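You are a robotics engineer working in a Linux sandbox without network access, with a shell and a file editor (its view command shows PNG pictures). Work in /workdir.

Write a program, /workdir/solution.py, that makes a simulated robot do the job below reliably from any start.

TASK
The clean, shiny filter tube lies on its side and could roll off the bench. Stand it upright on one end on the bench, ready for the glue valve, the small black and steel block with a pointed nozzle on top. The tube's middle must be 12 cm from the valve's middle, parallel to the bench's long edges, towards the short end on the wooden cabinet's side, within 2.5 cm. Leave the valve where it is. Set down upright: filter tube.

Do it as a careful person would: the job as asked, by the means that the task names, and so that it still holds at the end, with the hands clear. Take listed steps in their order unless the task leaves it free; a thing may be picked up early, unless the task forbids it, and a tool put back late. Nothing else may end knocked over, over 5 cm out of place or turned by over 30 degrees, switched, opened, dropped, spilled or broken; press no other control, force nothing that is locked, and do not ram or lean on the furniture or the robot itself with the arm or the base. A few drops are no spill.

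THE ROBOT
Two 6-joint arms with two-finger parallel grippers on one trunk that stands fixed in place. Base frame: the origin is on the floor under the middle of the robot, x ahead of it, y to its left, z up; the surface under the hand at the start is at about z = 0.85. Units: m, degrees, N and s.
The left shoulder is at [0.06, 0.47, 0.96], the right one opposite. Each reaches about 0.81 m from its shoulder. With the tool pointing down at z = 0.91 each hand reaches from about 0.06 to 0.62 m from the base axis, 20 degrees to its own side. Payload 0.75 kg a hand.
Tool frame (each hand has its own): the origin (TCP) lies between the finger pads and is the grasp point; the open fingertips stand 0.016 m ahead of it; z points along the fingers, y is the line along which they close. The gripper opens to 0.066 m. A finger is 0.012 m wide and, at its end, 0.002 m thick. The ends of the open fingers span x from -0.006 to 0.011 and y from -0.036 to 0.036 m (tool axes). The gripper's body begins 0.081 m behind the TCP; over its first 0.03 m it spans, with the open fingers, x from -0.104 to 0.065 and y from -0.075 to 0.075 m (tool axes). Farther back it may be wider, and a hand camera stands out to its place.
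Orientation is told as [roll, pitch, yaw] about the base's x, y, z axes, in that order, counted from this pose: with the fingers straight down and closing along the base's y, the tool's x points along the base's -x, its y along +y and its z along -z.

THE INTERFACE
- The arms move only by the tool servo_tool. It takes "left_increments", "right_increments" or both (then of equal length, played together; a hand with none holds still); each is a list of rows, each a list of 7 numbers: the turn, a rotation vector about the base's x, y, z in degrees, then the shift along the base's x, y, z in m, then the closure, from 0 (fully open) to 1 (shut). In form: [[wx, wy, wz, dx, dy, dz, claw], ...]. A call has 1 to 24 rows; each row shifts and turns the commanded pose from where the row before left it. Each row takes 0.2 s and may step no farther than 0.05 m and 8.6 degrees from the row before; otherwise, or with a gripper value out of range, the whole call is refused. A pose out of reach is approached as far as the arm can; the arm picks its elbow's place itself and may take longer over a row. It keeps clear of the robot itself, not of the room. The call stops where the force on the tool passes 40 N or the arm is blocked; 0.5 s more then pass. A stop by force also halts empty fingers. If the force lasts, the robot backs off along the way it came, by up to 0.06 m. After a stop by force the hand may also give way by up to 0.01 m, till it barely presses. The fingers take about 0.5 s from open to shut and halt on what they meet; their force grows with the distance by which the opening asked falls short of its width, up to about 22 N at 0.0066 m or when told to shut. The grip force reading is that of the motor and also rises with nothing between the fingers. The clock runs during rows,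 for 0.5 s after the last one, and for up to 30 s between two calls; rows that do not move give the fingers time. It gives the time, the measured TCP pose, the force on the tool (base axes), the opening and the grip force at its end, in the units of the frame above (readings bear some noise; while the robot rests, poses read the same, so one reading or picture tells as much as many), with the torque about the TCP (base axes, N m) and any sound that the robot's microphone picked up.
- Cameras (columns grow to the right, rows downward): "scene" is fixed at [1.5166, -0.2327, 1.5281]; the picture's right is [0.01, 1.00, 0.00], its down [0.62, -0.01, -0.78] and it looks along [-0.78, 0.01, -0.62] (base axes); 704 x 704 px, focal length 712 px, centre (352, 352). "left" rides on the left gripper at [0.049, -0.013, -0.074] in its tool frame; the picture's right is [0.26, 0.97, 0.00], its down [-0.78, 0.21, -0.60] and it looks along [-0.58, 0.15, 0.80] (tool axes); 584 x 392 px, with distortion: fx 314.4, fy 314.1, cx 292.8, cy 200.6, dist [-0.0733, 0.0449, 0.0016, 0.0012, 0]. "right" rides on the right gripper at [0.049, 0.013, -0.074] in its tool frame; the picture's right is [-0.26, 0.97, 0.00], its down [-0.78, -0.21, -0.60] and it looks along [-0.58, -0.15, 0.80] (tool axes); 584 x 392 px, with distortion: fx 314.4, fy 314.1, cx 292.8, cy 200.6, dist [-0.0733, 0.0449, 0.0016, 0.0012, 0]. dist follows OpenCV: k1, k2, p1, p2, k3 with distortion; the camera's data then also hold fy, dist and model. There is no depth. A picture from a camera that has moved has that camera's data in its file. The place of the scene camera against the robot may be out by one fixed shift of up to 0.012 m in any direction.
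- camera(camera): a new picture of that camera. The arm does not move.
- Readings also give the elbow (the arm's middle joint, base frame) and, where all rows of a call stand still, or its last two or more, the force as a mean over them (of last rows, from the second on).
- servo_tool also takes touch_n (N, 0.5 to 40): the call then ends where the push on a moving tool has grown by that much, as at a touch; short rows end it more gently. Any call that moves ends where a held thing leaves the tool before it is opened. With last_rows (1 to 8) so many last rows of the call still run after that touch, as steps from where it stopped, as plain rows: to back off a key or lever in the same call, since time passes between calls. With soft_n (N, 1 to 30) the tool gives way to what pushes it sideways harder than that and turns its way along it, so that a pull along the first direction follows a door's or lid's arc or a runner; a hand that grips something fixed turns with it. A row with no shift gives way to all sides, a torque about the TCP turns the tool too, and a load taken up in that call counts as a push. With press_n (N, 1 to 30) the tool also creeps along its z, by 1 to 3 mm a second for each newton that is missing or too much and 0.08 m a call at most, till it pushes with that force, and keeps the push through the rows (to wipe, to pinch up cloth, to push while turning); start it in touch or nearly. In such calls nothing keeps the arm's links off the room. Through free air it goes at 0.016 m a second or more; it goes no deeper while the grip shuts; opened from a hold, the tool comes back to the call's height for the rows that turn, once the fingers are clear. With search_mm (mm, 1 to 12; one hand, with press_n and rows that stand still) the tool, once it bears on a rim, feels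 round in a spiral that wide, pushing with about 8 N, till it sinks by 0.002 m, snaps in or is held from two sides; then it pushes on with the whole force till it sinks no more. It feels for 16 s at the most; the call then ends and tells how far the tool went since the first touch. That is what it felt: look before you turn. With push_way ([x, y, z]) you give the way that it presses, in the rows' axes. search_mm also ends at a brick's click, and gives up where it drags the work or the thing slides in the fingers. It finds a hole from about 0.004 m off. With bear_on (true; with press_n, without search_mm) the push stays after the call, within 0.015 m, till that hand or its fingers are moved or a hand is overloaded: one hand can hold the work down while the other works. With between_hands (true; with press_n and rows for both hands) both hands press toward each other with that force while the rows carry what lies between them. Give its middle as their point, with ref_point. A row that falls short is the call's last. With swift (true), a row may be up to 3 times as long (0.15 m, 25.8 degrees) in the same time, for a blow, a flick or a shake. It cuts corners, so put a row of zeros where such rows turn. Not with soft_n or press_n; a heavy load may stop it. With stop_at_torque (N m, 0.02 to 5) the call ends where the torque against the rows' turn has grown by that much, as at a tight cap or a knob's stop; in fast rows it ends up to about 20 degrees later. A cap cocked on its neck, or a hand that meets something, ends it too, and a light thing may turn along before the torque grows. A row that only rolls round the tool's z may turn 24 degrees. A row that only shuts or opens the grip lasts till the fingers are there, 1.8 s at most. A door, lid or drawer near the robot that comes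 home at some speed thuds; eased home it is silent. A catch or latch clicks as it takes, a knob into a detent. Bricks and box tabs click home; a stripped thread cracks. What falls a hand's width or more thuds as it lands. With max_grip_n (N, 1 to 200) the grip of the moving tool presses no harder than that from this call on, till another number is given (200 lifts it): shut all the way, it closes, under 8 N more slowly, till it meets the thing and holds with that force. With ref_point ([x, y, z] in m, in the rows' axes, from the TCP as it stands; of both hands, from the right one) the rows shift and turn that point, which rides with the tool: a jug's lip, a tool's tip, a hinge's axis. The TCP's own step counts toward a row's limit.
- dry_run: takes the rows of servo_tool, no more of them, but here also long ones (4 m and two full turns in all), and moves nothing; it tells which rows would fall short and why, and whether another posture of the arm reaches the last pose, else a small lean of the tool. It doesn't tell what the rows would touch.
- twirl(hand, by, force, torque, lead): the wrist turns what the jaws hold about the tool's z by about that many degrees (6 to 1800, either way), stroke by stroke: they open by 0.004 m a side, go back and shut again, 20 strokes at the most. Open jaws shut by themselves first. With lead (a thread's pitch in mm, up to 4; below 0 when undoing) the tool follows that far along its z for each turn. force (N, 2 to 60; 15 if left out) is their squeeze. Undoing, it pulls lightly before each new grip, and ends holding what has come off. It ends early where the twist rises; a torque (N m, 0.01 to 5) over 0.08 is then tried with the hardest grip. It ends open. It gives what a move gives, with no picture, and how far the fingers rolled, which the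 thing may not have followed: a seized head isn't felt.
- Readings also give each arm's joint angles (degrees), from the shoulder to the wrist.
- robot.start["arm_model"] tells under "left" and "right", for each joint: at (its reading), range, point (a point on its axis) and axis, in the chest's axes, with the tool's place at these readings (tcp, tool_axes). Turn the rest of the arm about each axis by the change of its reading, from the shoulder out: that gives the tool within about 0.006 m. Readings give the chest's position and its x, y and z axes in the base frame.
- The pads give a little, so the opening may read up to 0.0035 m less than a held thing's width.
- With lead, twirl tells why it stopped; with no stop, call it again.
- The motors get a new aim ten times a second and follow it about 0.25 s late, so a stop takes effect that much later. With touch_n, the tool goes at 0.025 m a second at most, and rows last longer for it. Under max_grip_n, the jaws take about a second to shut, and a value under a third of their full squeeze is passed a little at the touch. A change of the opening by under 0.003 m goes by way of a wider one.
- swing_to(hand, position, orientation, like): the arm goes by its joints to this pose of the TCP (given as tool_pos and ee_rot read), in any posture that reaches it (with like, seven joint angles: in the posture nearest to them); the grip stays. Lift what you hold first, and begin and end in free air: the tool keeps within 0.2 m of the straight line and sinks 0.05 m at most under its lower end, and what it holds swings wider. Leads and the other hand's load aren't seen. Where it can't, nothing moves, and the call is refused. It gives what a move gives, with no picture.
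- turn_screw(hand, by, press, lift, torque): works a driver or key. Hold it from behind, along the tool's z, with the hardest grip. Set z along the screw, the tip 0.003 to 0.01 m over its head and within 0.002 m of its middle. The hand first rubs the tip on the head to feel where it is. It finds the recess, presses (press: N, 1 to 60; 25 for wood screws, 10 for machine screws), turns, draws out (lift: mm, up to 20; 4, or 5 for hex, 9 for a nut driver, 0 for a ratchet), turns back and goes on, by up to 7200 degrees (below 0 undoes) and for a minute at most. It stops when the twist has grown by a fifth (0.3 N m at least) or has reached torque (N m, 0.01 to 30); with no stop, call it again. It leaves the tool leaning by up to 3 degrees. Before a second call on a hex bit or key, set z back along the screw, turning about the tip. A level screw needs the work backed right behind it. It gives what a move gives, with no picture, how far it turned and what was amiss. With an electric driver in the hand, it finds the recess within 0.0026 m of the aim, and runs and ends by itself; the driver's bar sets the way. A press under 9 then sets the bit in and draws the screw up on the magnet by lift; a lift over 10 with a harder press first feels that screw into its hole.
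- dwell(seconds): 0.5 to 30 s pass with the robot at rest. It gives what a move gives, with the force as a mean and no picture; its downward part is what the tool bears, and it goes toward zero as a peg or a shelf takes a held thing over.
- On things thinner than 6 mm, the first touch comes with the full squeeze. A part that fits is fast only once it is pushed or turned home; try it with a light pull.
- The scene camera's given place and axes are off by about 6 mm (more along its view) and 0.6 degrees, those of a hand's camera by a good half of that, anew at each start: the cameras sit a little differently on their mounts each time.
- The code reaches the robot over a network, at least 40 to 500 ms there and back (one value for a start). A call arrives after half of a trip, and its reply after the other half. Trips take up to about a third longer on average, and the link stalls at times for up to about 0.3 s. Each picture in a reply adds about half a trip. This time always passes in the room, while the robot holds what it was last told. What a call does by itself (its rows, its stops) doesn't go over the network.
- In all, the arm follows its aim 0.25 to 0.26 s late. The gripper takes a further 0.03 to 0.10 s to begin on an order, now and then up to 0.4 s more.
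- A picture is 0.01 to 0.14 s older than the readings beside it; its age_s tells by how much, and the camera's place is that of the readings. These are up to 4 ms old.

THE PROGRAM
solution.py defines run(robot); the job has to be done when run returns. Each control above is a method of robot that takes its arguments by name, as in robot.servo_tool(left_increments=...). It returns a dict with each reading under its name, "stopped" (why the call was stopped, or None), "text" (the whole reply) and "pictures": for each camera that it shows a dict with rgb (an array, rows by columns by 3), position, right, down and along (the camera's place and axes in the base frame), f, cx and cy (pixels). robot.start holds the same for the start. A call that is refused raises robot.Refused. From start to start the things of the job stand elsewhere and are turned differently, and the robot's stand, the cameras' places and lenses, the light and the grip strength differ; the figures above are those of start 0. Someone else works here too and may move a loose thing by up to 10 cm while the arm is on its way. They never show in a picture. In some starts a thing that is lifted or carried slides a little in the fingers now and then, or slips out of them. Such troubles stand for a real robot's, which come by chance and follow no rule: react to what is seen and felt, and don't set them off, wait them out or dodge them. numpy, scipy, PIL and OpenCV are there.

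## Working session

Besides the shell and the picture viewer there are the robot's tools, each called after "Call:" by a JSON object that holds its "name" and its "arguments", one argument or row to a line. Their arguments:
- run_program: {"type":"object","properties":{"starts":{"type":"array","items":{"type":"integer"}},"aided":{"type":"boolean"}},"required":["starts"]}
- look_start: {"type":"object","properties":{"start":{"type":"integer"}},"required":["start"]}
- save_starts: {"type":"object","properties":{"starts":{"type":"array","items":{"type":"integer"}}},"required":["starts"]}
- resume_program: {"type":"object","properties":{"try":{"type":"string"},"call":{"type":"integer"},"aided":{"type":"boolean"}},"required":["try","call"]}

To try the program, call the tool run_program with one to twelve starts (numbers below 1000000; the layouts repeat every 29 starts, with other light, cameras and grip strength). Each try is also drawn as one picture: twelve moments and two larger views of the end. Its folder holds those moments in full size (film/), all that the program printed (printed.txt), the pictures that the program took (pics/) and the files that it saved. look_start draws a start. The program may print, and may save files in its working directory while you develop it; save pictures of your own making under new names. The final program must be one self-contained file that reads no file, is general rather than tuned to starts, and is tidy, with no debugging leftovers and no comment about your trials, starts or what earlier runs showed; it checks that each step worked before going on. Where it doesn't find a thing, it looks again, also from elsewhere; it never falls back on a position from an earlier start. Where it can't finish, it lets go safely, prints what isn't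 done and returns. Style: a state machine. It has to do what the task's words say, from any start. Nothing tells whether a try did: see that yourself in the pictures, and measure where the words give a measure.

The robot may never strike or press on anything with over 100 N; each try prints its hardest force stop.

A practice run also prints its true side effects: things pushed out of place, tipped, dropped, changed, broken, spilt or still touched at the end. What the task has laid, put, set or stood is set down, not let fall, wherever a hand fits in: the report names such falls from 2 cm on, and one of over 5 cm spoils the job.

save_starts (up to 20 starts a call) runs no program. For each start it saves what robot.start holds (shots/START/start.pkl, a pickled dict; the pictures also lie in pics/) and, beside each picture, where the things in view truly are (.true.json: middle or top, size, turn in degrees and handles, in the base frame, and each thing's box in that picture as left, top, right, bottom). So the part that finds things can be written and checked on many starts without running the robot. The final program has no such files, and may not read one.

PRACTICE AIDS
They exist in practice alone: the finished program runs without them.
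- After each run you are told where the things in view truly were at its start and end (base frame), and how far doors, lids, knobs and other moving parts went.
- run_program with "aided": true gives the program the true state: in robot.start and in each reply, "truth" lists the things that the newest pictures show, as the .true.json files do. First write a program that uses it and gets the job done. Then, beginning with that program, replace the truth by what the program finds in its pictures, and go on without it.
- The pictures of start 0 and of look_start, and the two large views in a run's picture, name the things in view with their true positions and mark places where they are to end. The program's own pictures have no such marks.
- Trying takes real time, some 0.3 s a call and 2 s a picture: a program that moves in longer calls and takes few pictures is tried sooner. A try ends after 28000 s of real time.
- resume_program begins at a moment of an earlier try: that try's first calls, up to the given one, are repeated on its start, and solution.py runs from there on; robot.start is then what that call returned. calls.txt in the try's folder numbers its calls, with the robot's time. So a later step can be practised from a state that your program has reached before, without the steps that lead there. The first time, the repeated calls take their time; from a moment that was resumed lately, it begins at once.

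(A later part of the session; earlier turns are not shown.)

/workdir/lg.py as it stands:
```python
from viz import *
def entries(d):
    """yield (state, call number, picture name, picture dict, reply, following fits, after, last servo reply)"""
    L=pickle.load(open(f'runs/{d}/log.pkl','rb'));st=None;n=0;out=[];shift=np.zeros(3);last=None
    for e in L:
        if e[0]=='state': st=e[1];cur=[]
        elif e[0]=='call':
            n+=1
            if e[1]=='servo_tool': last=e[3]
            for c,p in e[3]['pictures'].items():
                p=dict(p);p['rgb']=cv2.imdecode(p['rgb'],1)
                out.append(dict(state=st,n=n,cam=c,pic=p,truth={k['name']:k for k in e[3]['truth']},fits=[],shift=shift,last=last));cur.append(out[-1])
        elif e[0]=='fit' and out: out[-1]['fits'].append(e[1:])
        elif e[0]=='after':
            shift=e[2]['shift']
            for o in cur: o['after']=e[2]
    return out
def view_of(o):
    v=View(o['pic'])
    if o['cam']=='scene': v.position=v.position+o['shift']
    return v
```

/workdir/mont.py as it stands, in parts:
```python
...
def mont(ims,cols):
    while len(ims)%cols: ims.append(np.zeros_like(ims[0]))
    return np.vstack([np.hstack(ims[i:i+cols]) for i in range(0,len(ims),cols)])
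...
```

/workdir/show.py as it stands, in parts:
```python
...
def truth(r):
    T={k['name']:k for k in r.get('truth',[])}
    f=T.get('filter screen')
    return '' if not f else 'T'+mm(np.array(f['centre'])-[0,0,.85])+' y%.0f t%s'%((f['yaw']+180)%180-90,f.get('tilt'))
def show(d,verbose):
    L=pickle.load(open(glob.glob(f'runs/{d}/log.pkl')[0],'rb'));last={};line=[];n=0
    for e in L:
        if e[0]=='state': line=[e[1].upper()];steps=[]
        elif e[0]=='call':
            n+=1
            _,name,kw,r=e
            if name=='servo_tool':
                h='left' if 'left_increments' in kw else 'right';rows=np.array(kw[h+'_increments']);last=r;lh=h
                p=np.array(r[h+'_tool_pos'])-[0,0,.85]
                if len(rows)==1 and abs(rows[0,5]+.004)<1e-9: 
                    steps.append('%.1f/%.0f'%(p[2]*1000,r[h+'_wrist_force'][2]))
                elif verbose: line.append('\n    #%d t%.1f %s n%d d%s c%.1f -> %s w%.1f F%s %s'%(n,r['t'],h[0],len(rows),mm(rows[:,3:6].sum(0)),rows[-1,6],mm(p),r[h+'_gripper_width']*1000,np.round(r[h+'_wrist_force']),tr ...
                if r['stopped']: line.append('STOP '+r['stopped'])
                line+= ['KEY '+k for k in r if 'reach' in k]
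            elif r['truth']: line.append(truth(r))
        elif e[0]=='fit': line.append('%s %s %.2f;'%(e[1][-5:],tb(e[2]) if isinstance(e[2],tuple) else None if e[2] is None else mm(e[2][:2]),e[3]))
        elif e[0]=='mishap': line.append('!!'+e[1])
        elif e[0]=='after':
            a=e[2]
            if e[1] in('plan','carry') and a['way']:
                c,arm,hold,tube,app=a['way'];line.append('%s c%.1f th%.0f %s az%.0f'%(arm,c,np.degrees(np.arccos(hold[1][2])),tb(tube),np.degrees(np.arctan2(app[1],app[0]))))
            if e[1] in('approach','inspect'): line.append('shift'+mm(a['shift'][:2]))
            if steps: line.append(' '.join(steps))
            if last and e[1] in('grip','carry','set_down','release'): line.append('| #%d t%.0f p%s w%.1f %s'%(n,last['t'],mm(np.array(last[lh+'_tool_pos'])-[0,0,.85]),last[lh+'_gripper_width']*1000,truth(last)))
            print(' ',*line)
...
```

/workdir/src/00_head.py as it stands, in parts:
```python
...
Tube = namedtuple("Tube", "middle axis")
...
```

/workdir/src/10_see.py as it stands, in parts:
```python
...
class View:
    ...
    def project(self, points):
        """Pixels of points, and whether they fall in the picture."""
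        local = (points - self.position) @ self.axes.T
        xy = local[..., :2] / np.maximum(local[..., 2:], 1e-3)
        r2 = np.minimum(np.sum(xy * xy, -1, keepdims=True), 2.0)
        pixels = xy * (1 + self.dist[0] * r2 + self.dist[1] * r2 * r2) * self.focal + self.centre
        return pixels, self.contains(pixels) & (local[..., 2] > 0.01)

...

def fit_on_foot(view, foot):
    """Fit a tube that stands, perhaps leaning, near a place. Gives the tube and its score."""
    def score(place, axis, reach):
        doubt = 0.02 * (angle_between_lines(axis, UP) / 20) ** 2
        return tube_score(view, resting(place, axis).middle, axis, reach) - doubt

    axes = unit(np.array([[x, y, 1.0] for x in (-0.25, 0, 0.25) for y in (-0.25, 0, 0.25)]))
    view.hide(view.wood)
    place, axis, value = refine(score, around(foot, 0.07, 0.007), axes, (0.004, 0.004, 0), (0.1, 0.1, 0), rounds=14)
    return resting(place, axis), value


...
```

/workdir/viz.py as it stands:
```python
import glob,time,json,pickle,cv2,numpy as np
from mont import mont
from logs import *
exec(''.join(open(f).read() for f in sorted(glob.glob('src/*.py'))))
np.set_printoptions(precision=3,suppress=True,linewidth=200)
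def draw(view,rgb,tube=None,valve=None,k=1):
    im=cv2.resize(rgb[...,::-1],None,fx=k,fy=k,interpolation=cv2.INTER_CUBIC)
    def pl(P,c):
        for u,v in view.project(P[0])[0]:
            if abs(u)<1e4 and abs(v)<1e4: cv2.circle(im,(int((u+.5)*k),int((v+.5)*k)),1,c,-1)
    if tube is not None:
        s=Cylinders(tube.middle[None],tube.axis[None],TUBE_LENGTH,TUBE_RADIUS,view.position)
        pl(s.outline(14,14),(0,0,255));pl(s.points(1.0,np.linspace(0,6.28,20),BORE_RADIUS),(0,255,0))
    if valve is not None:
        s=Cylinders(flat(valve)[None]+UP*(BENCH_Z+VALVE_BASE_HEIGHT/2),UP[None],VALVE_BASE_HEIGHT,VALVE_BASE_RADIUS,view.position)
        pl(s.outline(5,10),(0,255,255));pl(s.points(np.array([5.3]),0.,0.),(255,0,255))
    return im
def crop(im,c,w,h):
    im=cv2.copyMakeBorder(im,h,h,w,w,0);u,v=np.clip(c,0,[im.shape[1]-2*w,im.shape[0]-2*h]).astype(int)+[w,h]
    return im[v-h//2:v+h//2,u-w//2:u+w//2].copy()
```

```bash
cd /workdir; python show.py 008_start12 -v | sed -n '/GRIP/,$p' | head -42 | cut -c1-220; python show.py 008_start14 | cut -c1-260
```

```text
  GRIP 
    #16 t19.3 l n2 d(34 -9 -27) c0.0 -> (394 174 26) w66.1 F[-8.  9.  3.] T(406 156 15) y-13 t90 
    #22 t24.2 l n1 d(0 0 14) c0.0 -> (397 172 17) w65.8 F[-1.  1. -3.] T(406 156 15) y-13 t90 
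    #23 t25.8 l n2 d(0 0 0) c1.0 -> (397 173 17) w27.7 F[ 3. -2.  0.] T(407 160 15) y-16 t90 23.0/4 20.6/5 18.7/7 17.5/13 17.6/16 | #23 t26 p(397 173 17) w27.7 T(407 160 15) y-16 t90
  CARRY 
    #25 t26.8 l n1 d(-0 0 27) c1.0 -> (396 175 33) w27.7 F[  0.  -0. -10.] T(407 162 31) y-16 t89 
    #26 t28.1 l n1 d(1 -2 11) c1.0 -> (398 174 46) w0.0 F[ 2.  1. -8.] T(409 160 15) y-13 t90 !!the tube is not in the fingers left c0.7 th60 (592 24 57) lean0 az-70 | #26 t28 p(398 174 46) w0.0 T(409 160 15) y-13 t90
  RECOVER 
    #27 t29.7 l n2 d(0 0 0) c0.5 -> (398 174 47) w36.1 F[-1.  2.  1.] T(409 160 15) y-13 t90 
    #28 t30.9 l n2 d(0 0 0) c0.0 -> (398 174 47) w66.0 F[-1.  1. -0.] T(409 160 15) y-13 t90 
    #29 t31.7 l n1 d(0 0 25) c0.0 -> (399 174 68) w66.0 F[ 2. -0. -9.] T(409 160 15) y-13 t90 
    #30 t33.1 l n4 d(-68 15 64) c0.0 -> (336 182 142) w66.0 F[  9. -11.  -0.] T(409 160 15) y-13 t90
  SURVEY T(409 160 15) y-13 t90 valve (592 -96) 0.76; _tube (420 172 14) yaw-14 tilt-0 0.84;
  PLAN left c0.8 th60 (420 172 14) yaw-14 tilt-0 az-180
  APPROACH 
    #32 t35.5 l n4 d(-3 12 -53) c0.0 -> (329 195 101) w66.0 F[-1. -1.  7.] T(409 160 15) y-13 t90 T(409 160 15) y-13 t90 _hand (420 172 1) yaw-12 tilt3 0.84; T(409 160 15) y-13 t90 valve (592 -96) 0.77; _tube (420 172 14
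  ALIGN 
    #35 t38.4 l n3 d(36 -11 -55) c0.0 -> (361 188 41) w66.0 F[-8.  9.  2.] T(409 160 15) y-13 t90 T(409 160 15) y-13 t90 _hand (417 171 8) yaw-12 tilt1 0.85;
  GRIP 
    #37 t39.8 l n2 d(36 -13 -11) c0.0 -> (398 176 31) w66.0 F[-10.   8.   2.] T(409 160 15) y-13 t90 
    #44 t45.4 l n1 d(0 0 14) c0.0 -> (401 172 17) w65.6 F[-0. -1. -5.] T(409 160 15) y-13 t90 
    #45 t47.2 l n2 d(0 0 0) c1.0 -> (401 174 17) w27.4 F[ 6. -4.  0.] T(409 161 15) y-13 t90 27.9/4 25.0/5 21.3/5 18.8/6 17.5/11 17.8/18 | #45 t47 p(401 174 17) w27.4 T(409 161 15) y-13 t90
  CARRY 
    #47 t48.4 l n1 d(0 -0 27) c1.0 -> (398 176 32) w27.4 F[  0.   1. -10.] T(407 164 30) y-13 t89 
    #48 t49.2 l n1 d(3 -2 12) c1.0 -> (401 172 44) w27.4 F[ -0.  -0. -10.] T(410 160 42) y-13 t90 
    #49 t54.2 l n22 d(189 -144 56) c1.0 -> (591 23 112) w27.4 F[-8.  5.  3.] T(590 18 95) y-55 t2 
    #50 t55.0 l n1 d(-1 5 0) c1.0 -> (591 28 98) w27.4 F[14. -7. -1.] T(590 23 80) y-56 t1 left c0.7 th60 (592 24 57) lean0 az-70 | #50 t55 p(591 28 98) w27.4 T(590 23 80) y-56 t1
  SET_DOWN 
    #65 t66.5 l n1 d(0 0 18) c1.0 -> (593 29 75) w27.4 F[-5.  1.  2.] T(592 24 57) y-55 t1 96.8/1 96.3/2 96.1/2 95.8/4 93.3/4 90.8/5 87.1/5 82.9/5 79.3/4 75.2/6 75.2/6 75.4/7 75.3/10 | #65 t66 p(593 29 75) w27.4 T(592 24
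  INSPECT T(592 24 57) y-55 t1 valve (592 -96) 0.77; _foot (603 34 57) lean1 0.82; shift(-10 8)
  CARRY 
    #68 t68.1 l n1 d(0 -0 28) c1.0 -> (591 30 75) w27.4 F[-2.  1. -8.] T(590 26 58) y-56 t2 
    #69 t68.8 l n1 d(3 -2 28) c1.0 -> (594 29 97) w27.4 F[ 2. -2. -8.] T(593 24 80) y-55 t0 
    #70 t70.1 l n3 d(-12 -11 3) c1.0 -> (586 20 111) w27.4 F[ 22. -13.  -3.] T(586 14 95) y-57 t2 
    #71 t70.9 l n1 d(-4 -2 0) c1.0 -> (582 18 106) w27.4 F[14. -9. -6.] T(581 13 89) y-57 t1 left c0.5 th60 (583 14 57) lean0 az-71 | #71 t71 p(582 18 106) w27.4 T(581 13 89) y-57 t1
  SET_DOWN 
    #93 t88.1 l n1 d(0 0 18) c1.0 -> (582 16 75) w27.4 F[-1. -1.  3.] T(581 11 57) y-56 t2 106.3/-3 105.8/-2 105.4/-2 104.8/-0 103.8/0 104.4/2 102.1/2 100.1/3 100.0/4 99.0/4 96.1/5 92.4/5 88.9/6 84.1/5 79.3/4 76.3/5 75.7
  INSPECT T(581 11 57) y-56 t2 valve (583 -106) 0.76; _foot (583 12 57) lean2 0.88; shift(-10 8)
  RELEASE 
    #95 t89.8 l n2 d(0 0 0) c0.5 -> (581 16 74) w36.5 F[ 5. -3.  2.] T(583 10 57) y-56 t0 
    #96 t91.0 l n2 d(0 0 0) c0.0 -> (580 16 73) w65.6 F[ 2. -2.  3.] T(583 10 57) y-56 t0 
    #97 t91.8 l n1 d(0 0 25) c0.0 -> (578 17 71) w65.6 F[-1.  0. -8.] T(583 10 57) y-56 t0 
runs/008_start14
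  SURVEY T(443 120 14) y0 t90 valve (635 -195) 0.83; _tube (455 119 14) yaw0 tilt0 0.89;
  PLAN left c4.6 th60 (455 119 14) yaw0 tilt0 az-180
  APPROACH T(443 120 14) y0 t90 _hand (463 112 14) yaw-7 tilt7 0.78; T(443 120 14) y0 t90 valve (634 -195) 0.83; _tube (455 120 14) yaw-0 tilt0 0.89; shift(8 -8)
  ALIGN T(443 120 14) y0 t90 _hand (456 114 12) yaw-6 tilt6 0.84;
  GRIP 28.2/4 25.0/4 25.0/10 25.0/16 | #14 t22 p(439 113 25) w28.2 T(443 123 14) y0 t90
  CARRY left c4.3 th60 (450 30 14) yaw15 tilt0 az-180 | #18 t29 p(433 25 60) w28.2 T(437 34 46) y19 t90
  SET_DOWN 57.5/3 56.3/5 52.1/6 48.3/5 43.7/6 38.0/4 35.9/6 31.4/6 28.7/6 28.3/8 28.0/13 | #31 t44 p(434 23 28) w28.2 T(438 33 14) y20 t90
  RELEASE | #38 t57 p(233 371 247) w65.8 T(438 34 15) y20 t90
  SURVEY T(438 34 15) y20 t90 valve (642 -203) 0.83; _tube (457 29 14) yaw16 tilt0 0.81;
  PLAN right c1.1 th60 (457 29 14) yaw16 tilt0 az-180
  APPROACH T(429 105 15) y-75 t90 _hand (427 106 7) yaw-70 tilt-2 0.41; T(429 105 15) y-75 t90 valve (642 -203) 0.83; _tube (452 99 14) yaw-76 tilt-0 0.93; shift(-16 -1)
  PLAN left c4.5 th60 (427 106 7) yaw-70 tilt-0 az-180
  APPROACH T(429 105 15) y-75 t90 _hand (425 94 -9) yaw-83 tilt-1 0.82; T(429 105 15) y-75 t90 valve (618 -196) 0.83; _tube (428 106 14) yaw-77 tilt-0 0.93; shift(-19 -13)
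  PLAN left c4.3 th70 (425 94 -9) yaw-83 tilt-0 az-180
  APPROACH T(429 105 15) y-75 t90 _hand (428 98 -10) yaw-82 tilt-0 0.83; T(429 105 15) y-75 t90 valve (615 -208) 0.83; _tube (426 95 14) yaw-77 tilt-0 0.91; shift(-17 -10)
  ALIGN T(429 105 15) y-75 t90 _hand (427 98 -4) yaw-82 tilt-1 0.80;
  GRIP 16.7/3 14.3/6 14.1/11 13.9/16 | #60 t99 p(427 116 14) w27.7 T(435 106 14) y-77 t90
  CARRY left c4.1 th70 (420 60 14) yaw60 tilt0 az-180 | #65 t107 p(431 76 59) w27.7 T(428 65 63) y65 t88
  SET_DOWN 58.9/4 56.2/4 53.4/5 49.0/4 46.0/5 41.7/6 37.7/5 33.2/6 29.4/5 26.5/6 22.4/5 18.2/4 13.6/5 11.3/8 11.3/12 | #82 t126 p(429 77 13) w27.5 T(427 65 16) y65 t90
  RELEASE | #89 t139 p(234 371 247) w65.7 T(426 65 15) y65 t90
  SURVEY T(426 65 15) y65 t90 valve (618 -205) 0.83; _tube (424 56 14) yaw63 tilt0 0.66;
  PLAN right c1.2 th60 (424 56 14) yaw63 tilt0 az-180
  APPROACH T(426 65 15) y65 t90 _hand (427 67 18) yaw63 tilt2 0.89; T(426 65 15) y65 t90 valve (618 -205) 0.83; _tube (424 57 14) yaw64 tilt0 0.66; shift(-13 -0)
  ALIGN T(426 65 15) y65 t90 _hand (425 64 18) yaw63 tilt1 0.93;
  GRIP 35.2/2 32.4/3 31.5/3 27.5/4 25.1/8 25.1/10 25.1/13 | #105 t164 p(414 48 26) w27.5 T(421 68 15) y63 t90
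  CARRY right c0.9 th60 (624 -76 57) lean0 az5 | #111 t176 p(620 -77 101) w27.4 T(624 -69 84) y42 t3
  SET_DOWN 99.6/-3 99.6/-2 99.1/-0 98.8/3 95.7/1 95.0/2 93.4/2 91.2/4 90.5/3 88.3/5 84.0/4 80.0/4 75.2/5 73.9/5 73.6/8 73.7/8 73.6/10 | #130 t198 p(621 -77 74) w27.7 T(625 -68 57) y42 t2
  INSPECT T(625 -68 57) y42 t2 valve (622 -196) 0.83; _foot (622 -66 58) lean2 0.70; shift(-7 -10)
  CARRY right c0.7 th60 (630 -86 57) lean0 az4 | #135 t204 p(626 -82 112) w27.6 T(630 -73 95) y40 t2
  SET_DOWN 110.3/-1 108.3/-0 106.2/1 106.3/1 106.3/2 106.4/4 105.5/5 102.9/4 99.0/4 95.2/4 90.7/5 85.8/4 81.7/4 78.1/5 74.6/5 73.4/5 73.2/6 72.9/8 72.7/10 | #156 t228 p(627 -84 73) w27.6 T(631 -74 57) y40 t2
  INSPECT T(631 -74 57) y40 t2 valve (628 -205) 0.83; _foot (634 -82 57) lean1 0.71; shift(-7 -10)
  RELEASE | #165 t247 p(232 -371 245) w65.5 T(632 -74 57) y40 t0
  SURVEY T(632 -74 57) y40 t0 valve (628 -205) 0.83; _tube (635 -83 57) lean0 0.81;
```

```bash
cd /workdir; python show.py 008_start5 008_start6 008_start7 008_start9 008_start11 008_start13 008_start15 008_start16 008_start18 008_start19| grep -E "runs|SET_|INSP" | sed -E 's/SET_DOWN.* ([^ ]+ [^ ]+ [^ ]+ [^ ]+ [^ ]+ [^ ]+ \|)/SET \1/' | cut -c1-200
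```

```text
runs/008_start5
  SET 65.4/3 62.3/6 57.5/5 57.1/7 57.1/8 57.0/9 | #47 t66 p(582 18 57) w27.4 T(590 21 57) y-50 t2
  INSPECT T(590 21 57) y-50 t2 valve (583 -106) 0.89; _foot (608 6 58) lean4 0.68; shift(4 -20)
  SET 62.4/6 57.5/4 56.0/6 55.9/7 55.6/9 55.4/10 | #78 t101 p(564 25 56) w27.4 T(573 27 57) y-60 t2
  INSPECT T(572 27 57) y-60 t2 valve (563 -98) 0.89; _foot (572 21 57) lean2 0.71; shift(4 -20)
runs/008_start6
  SET 82.4/5 79.3/6 75.1/5 73.3/6 73.2/8 72.9/9 | #43 t56 p(549 21 73) w27.4 T(547 14 57) y-63 t0
  INSPECT T(547 14 57) y-63 t0 valve (550 -103) 0.87; _foot (554 22 58) lean4 0.65; shift(-2 30)
runs/008_start7
  SET 71.3/5 67.5/4 64.1/5 62.4/7 62.1/7 61.9/9 | #49 t59 p(635 77 62) w27.5 T(640 77 57) y7 t2
  INSPECT T(640 77 57) y7 t2 valve (635 -45) 0.92; _foot (657 80 58) lean3 0.77; shift(5 -3)
  SET 70.5/5 66.7/6 62.8/5 62.1/7 62.1/9 62.0/10 | #78 t87 p(620 74 62) w27.5 T(625 75 58) y7 t3
  INSPECT T(625 75 58) y7 t3 valve (621 -47) 0.92; _foot (629 76 58) lean3 0.76; shift(5 -3)
runs/008_start9
  SET 64.5/6 62.6/6 62.7/8 62.6/8 62.3/10 62.0/12 | #51 t57 p(507 -21 61) w27.7 T(506 -23 57) y-36 t2
  INSPECT T(506 -23 57) y-36 t2 valve (507 -145) 0.79; _foot (509 -3 57) lean1 0.59; shift(-7 -1)
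  SET 70.5/5 66.8/5 63.0/4 62.9/7 62.7/8 62.7/10 | #79 t82 p(503 -45 63) w27.7 T(503 -47 58) y-25 t7
  INSPECT T(503 -47 58) y-25 t7 valve (504 -168) 0.79; _foot (476 -10 59) lean14 0.54; shift(-7 -1)
runs/008_start11
  SET 29.6/6 25.3/6 21.5/7 19.9/10 20.1/13 20.1/15 | #36 t41 p(404 52 20) w27.4 T(408 56 15) y17 t90
  SET 81.6/6 77.1/6 73.9/5 73.9/8 73.8/9 73.7/10 | #86 t108 p(626 -118 73) w27.4 T(626 -116 57) y15 t2
  INSPECT T(626 -116 57) y15 t2 valve (628 -238) 0.81; _foot (639 -117 58) lean3 0.72; shift(-2 2)
  SET 82.5/6 78.2/5 74.1/7 74.0/8 74.0/10 74.0/12 | #113 t134 p(616 -119 74) w27.4 T(616 -117 57) y5 t0
  INSPECT T(616 -117 57) y5 t0 valve (619 -241) 0.81; _foot (618 -121 58) lean2 0.74; shift(-2 2)
runs/008_start13
  SET 93.5/5 89.4/6 84.4/4 81.9/6 81.9/8 81.8/12 | #37 t40 p(510 86 82) w27.7 T(506 80 57) y-88 t0
  INSPECT T(506 80 57) y-88 t0 valve (508 -38) 0.83; _foot (509 88 58) lean3 0.75; shift(-9 11)
runs/008_start15
  SET 26.1/6 23.1/5 19.7/6 19.0/7 18.8/12 18.9/14 | #42 t53 p(371 -52 19) w27.5 T(376 -59 15) y-30 t90
  SET 75.9/4 73.4/5 69.4/5 67.1/6 66.8/8 66.7/10 | #98 t128 p(546 -136 67) w27.6 T(549 -124 58) y80 t5
  INSPECT T(549 -124 58) y80 t5 valve (548 -257) 0.82; _foot (551 -121 58) lean3 0.84; shift(16 -24)
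  SET 75.8/4 71.8/5 66.7/4 66.5/6 66.5/9 66.1/11 | #123 t152 p(545 -150 66) w27.6 T(548 -136 57) y80 t2
  INSPECT T(548 -136 57) y80 t2 valve (549 -270) 0.81; _foot (551 -146 57) lean1 0.86; shift(16 -24)
runs/008_start16
  SET 76.9/4 76.7/5 75.9/5 75.9/7 75.8/7 75.6/9 | #43 t54 p(595 -4 75) w27.6 T(597 -10 57) y-41 t1
  INSPECT T(597 -10 57) y-41 t1 valve (596 -128) 0.97; _foot (604 -16 58) lean6 0.70; shift(5 -9)
runs/008_start18
  SET 76.8/8 76.3/8 76.1/9 76.1/13 76.0/12 76.3/14 | #58 t70 p(503 -79 76) w27.4 T(509 -79 57) y-38 t0
  INSPECT T(509 -79 57) y-38 t0 valve (504 -193) 0.81; _foot (500 -90 57) lean2 0.71; shift(-25 22)
  SET 84.0/5 80.4/5 77.0/5 76.5/7 76.4/8 76.3/9 | #83 t89 p(508 -64 76) w27.4 T(515 -64 57) y-38 t1
  INSPECT T(515 -64 57) y-38 t1 valve (511 -186) 0.81; _foot (513 -67 57) lean2 0.70; shift(-25 22)
runs/008_start19
  SET 74.5/4 70.2/4 66.9/5 66.9/7 67.2/7 67.1/9 | #45 t51 p(499 -89 67) w27.8 T(489 -104 57) y51 t1
  INSPECT T(489 -104 57) y51 t1 valve (496 -212) 0.80; _foot (500 -92 58) lean2 0.68; shift(10 13)
```

```bash
cd /workdir; python show.py 008_start9 -v | sed -n '/INSPECT/,$p' | head -14 | cut -c1-200
cat > t13.py <<'E'
from lg import *
import sys
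ims=[]
for d in sys.argv[1:]:
    for o in entries(d):
        T=o['truth'].get('filter screen',{})
        if o['state']=='inspect':
            v=view_of(o);f=[f for f in o['fits'] if f[0]=='fit_on_foot'][0];t=Tube(*f[1])
            im=crop(draw(v,o['pic']['rgb'],t,None,4),v.project(t.middle)[0]*4,584,392)
        elif o['cam']!='scene' and o['state'] not in('approach','align'): im=o['pic']['rgb'][...,::-1].copy()
        else: continue
        cv2.putText(im,'%s #%d t%s'%(d,o['n'],T.get('tilt')),(3,18),0,.6,(0,255,255),2);ims.append(im)
cv2.imwrite('v/i.png',cv2.resize(mont(ims,3),None,fx=.9,fy=.9))
E
python t13.py 008_start9 008_start5
```

```text
  INSPECT T(506 -23 57) y-36 t2 valve (507 -145) 0.79; _foot (509 -3 57) lean1 0.59; shift(-7 -1)
  CARRY 
    #54 t59.5 l n2 d(-0 -0 41) c1.0 -> (504 -18 67) w27.7 F[-1.  0. -9.] T(504 -21 63) y-36 t1 
    #55 t60.6 l n2 d(2 -3 36) c1.0 -> (508 -22 105) w27.7 F[ 0.  1. -9.] T(509 -25 101) y-35 t2 
    #56 t62.1 l n4 d(-5 -22 -6) c1.0 -> (504 -44 112) w27.7 F[ 17. -12.  -2.] T(504 -47 108) y-26 t6 left c0.5 th60 (504 -48 57) lean0 az-79 | #56 t62 p(504 -44 112) w27.7 T(504 -47 108) y-26 t6
  SET_DOWN 
    #79 t82.3 l n1 d(0 0 18) c1.0 -> (503 -45 63) w27.7 F[-2.  1.  0.] T(503 -47 58) y-25 t7 113.1/1 112.8/1 112.3/2 109.5/2 106.2/3 105.7/4 104.9/5 102.5/6 98.2/6 94.9/4 89.7/5 86.8/5 81.6/4 78.4/6 7
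  INSPECT T(503 -47 58) y-25 t7 valve (504 -168) 0.79; _foot (476 -10 59) lean14 0.54; shift(-7 -1)
  RELEASE 
    #81 t84.2 l n2 d(0 0 0) c0.5 -> (502 -45 62) w36.8 F[-2.  2.  2.] T(506 -50 57) y-25 t2 
    #82 t85.5 l n2 d(0 0 0) c0.0 -> (501 -45 61) w65.5 F[ 5. -3.  1.] T(508 -50 57) y-25 t0 
    #83 t86.4 l n1 d(0 0 25) c0.0 -> (500 -42 57) w65.5 F[-0.  1. -8.] T(508 -50 57) y-25 t0 
    #84 t87.3 l n1 d(2 -3 29) c0.0 -> (502 -47 88) w65.5 F[-2. -0. -9.] T(508 -50 57) y-25 t0 
    #85 t88.8 l n4 d(-17 72 55) c0.0 -> (489 22 158) w65.5 F[ 18. -13.  -2.] T(508 -50 57) y-25 t0 Traceback (most recent call last):
  File "/workdir/t13.py", line 8, in <module>
    v=view_of(o);f=[f for f in o['fits'] if f[0]=='fit_on_foot'][0];t=Tube(*f[1])
                   ~~~~~~~~~~~~~~~~~~~~~~~~~~~~~~~~~~~~~~~~~~~~~^^^
IndexError: list index out of range
```

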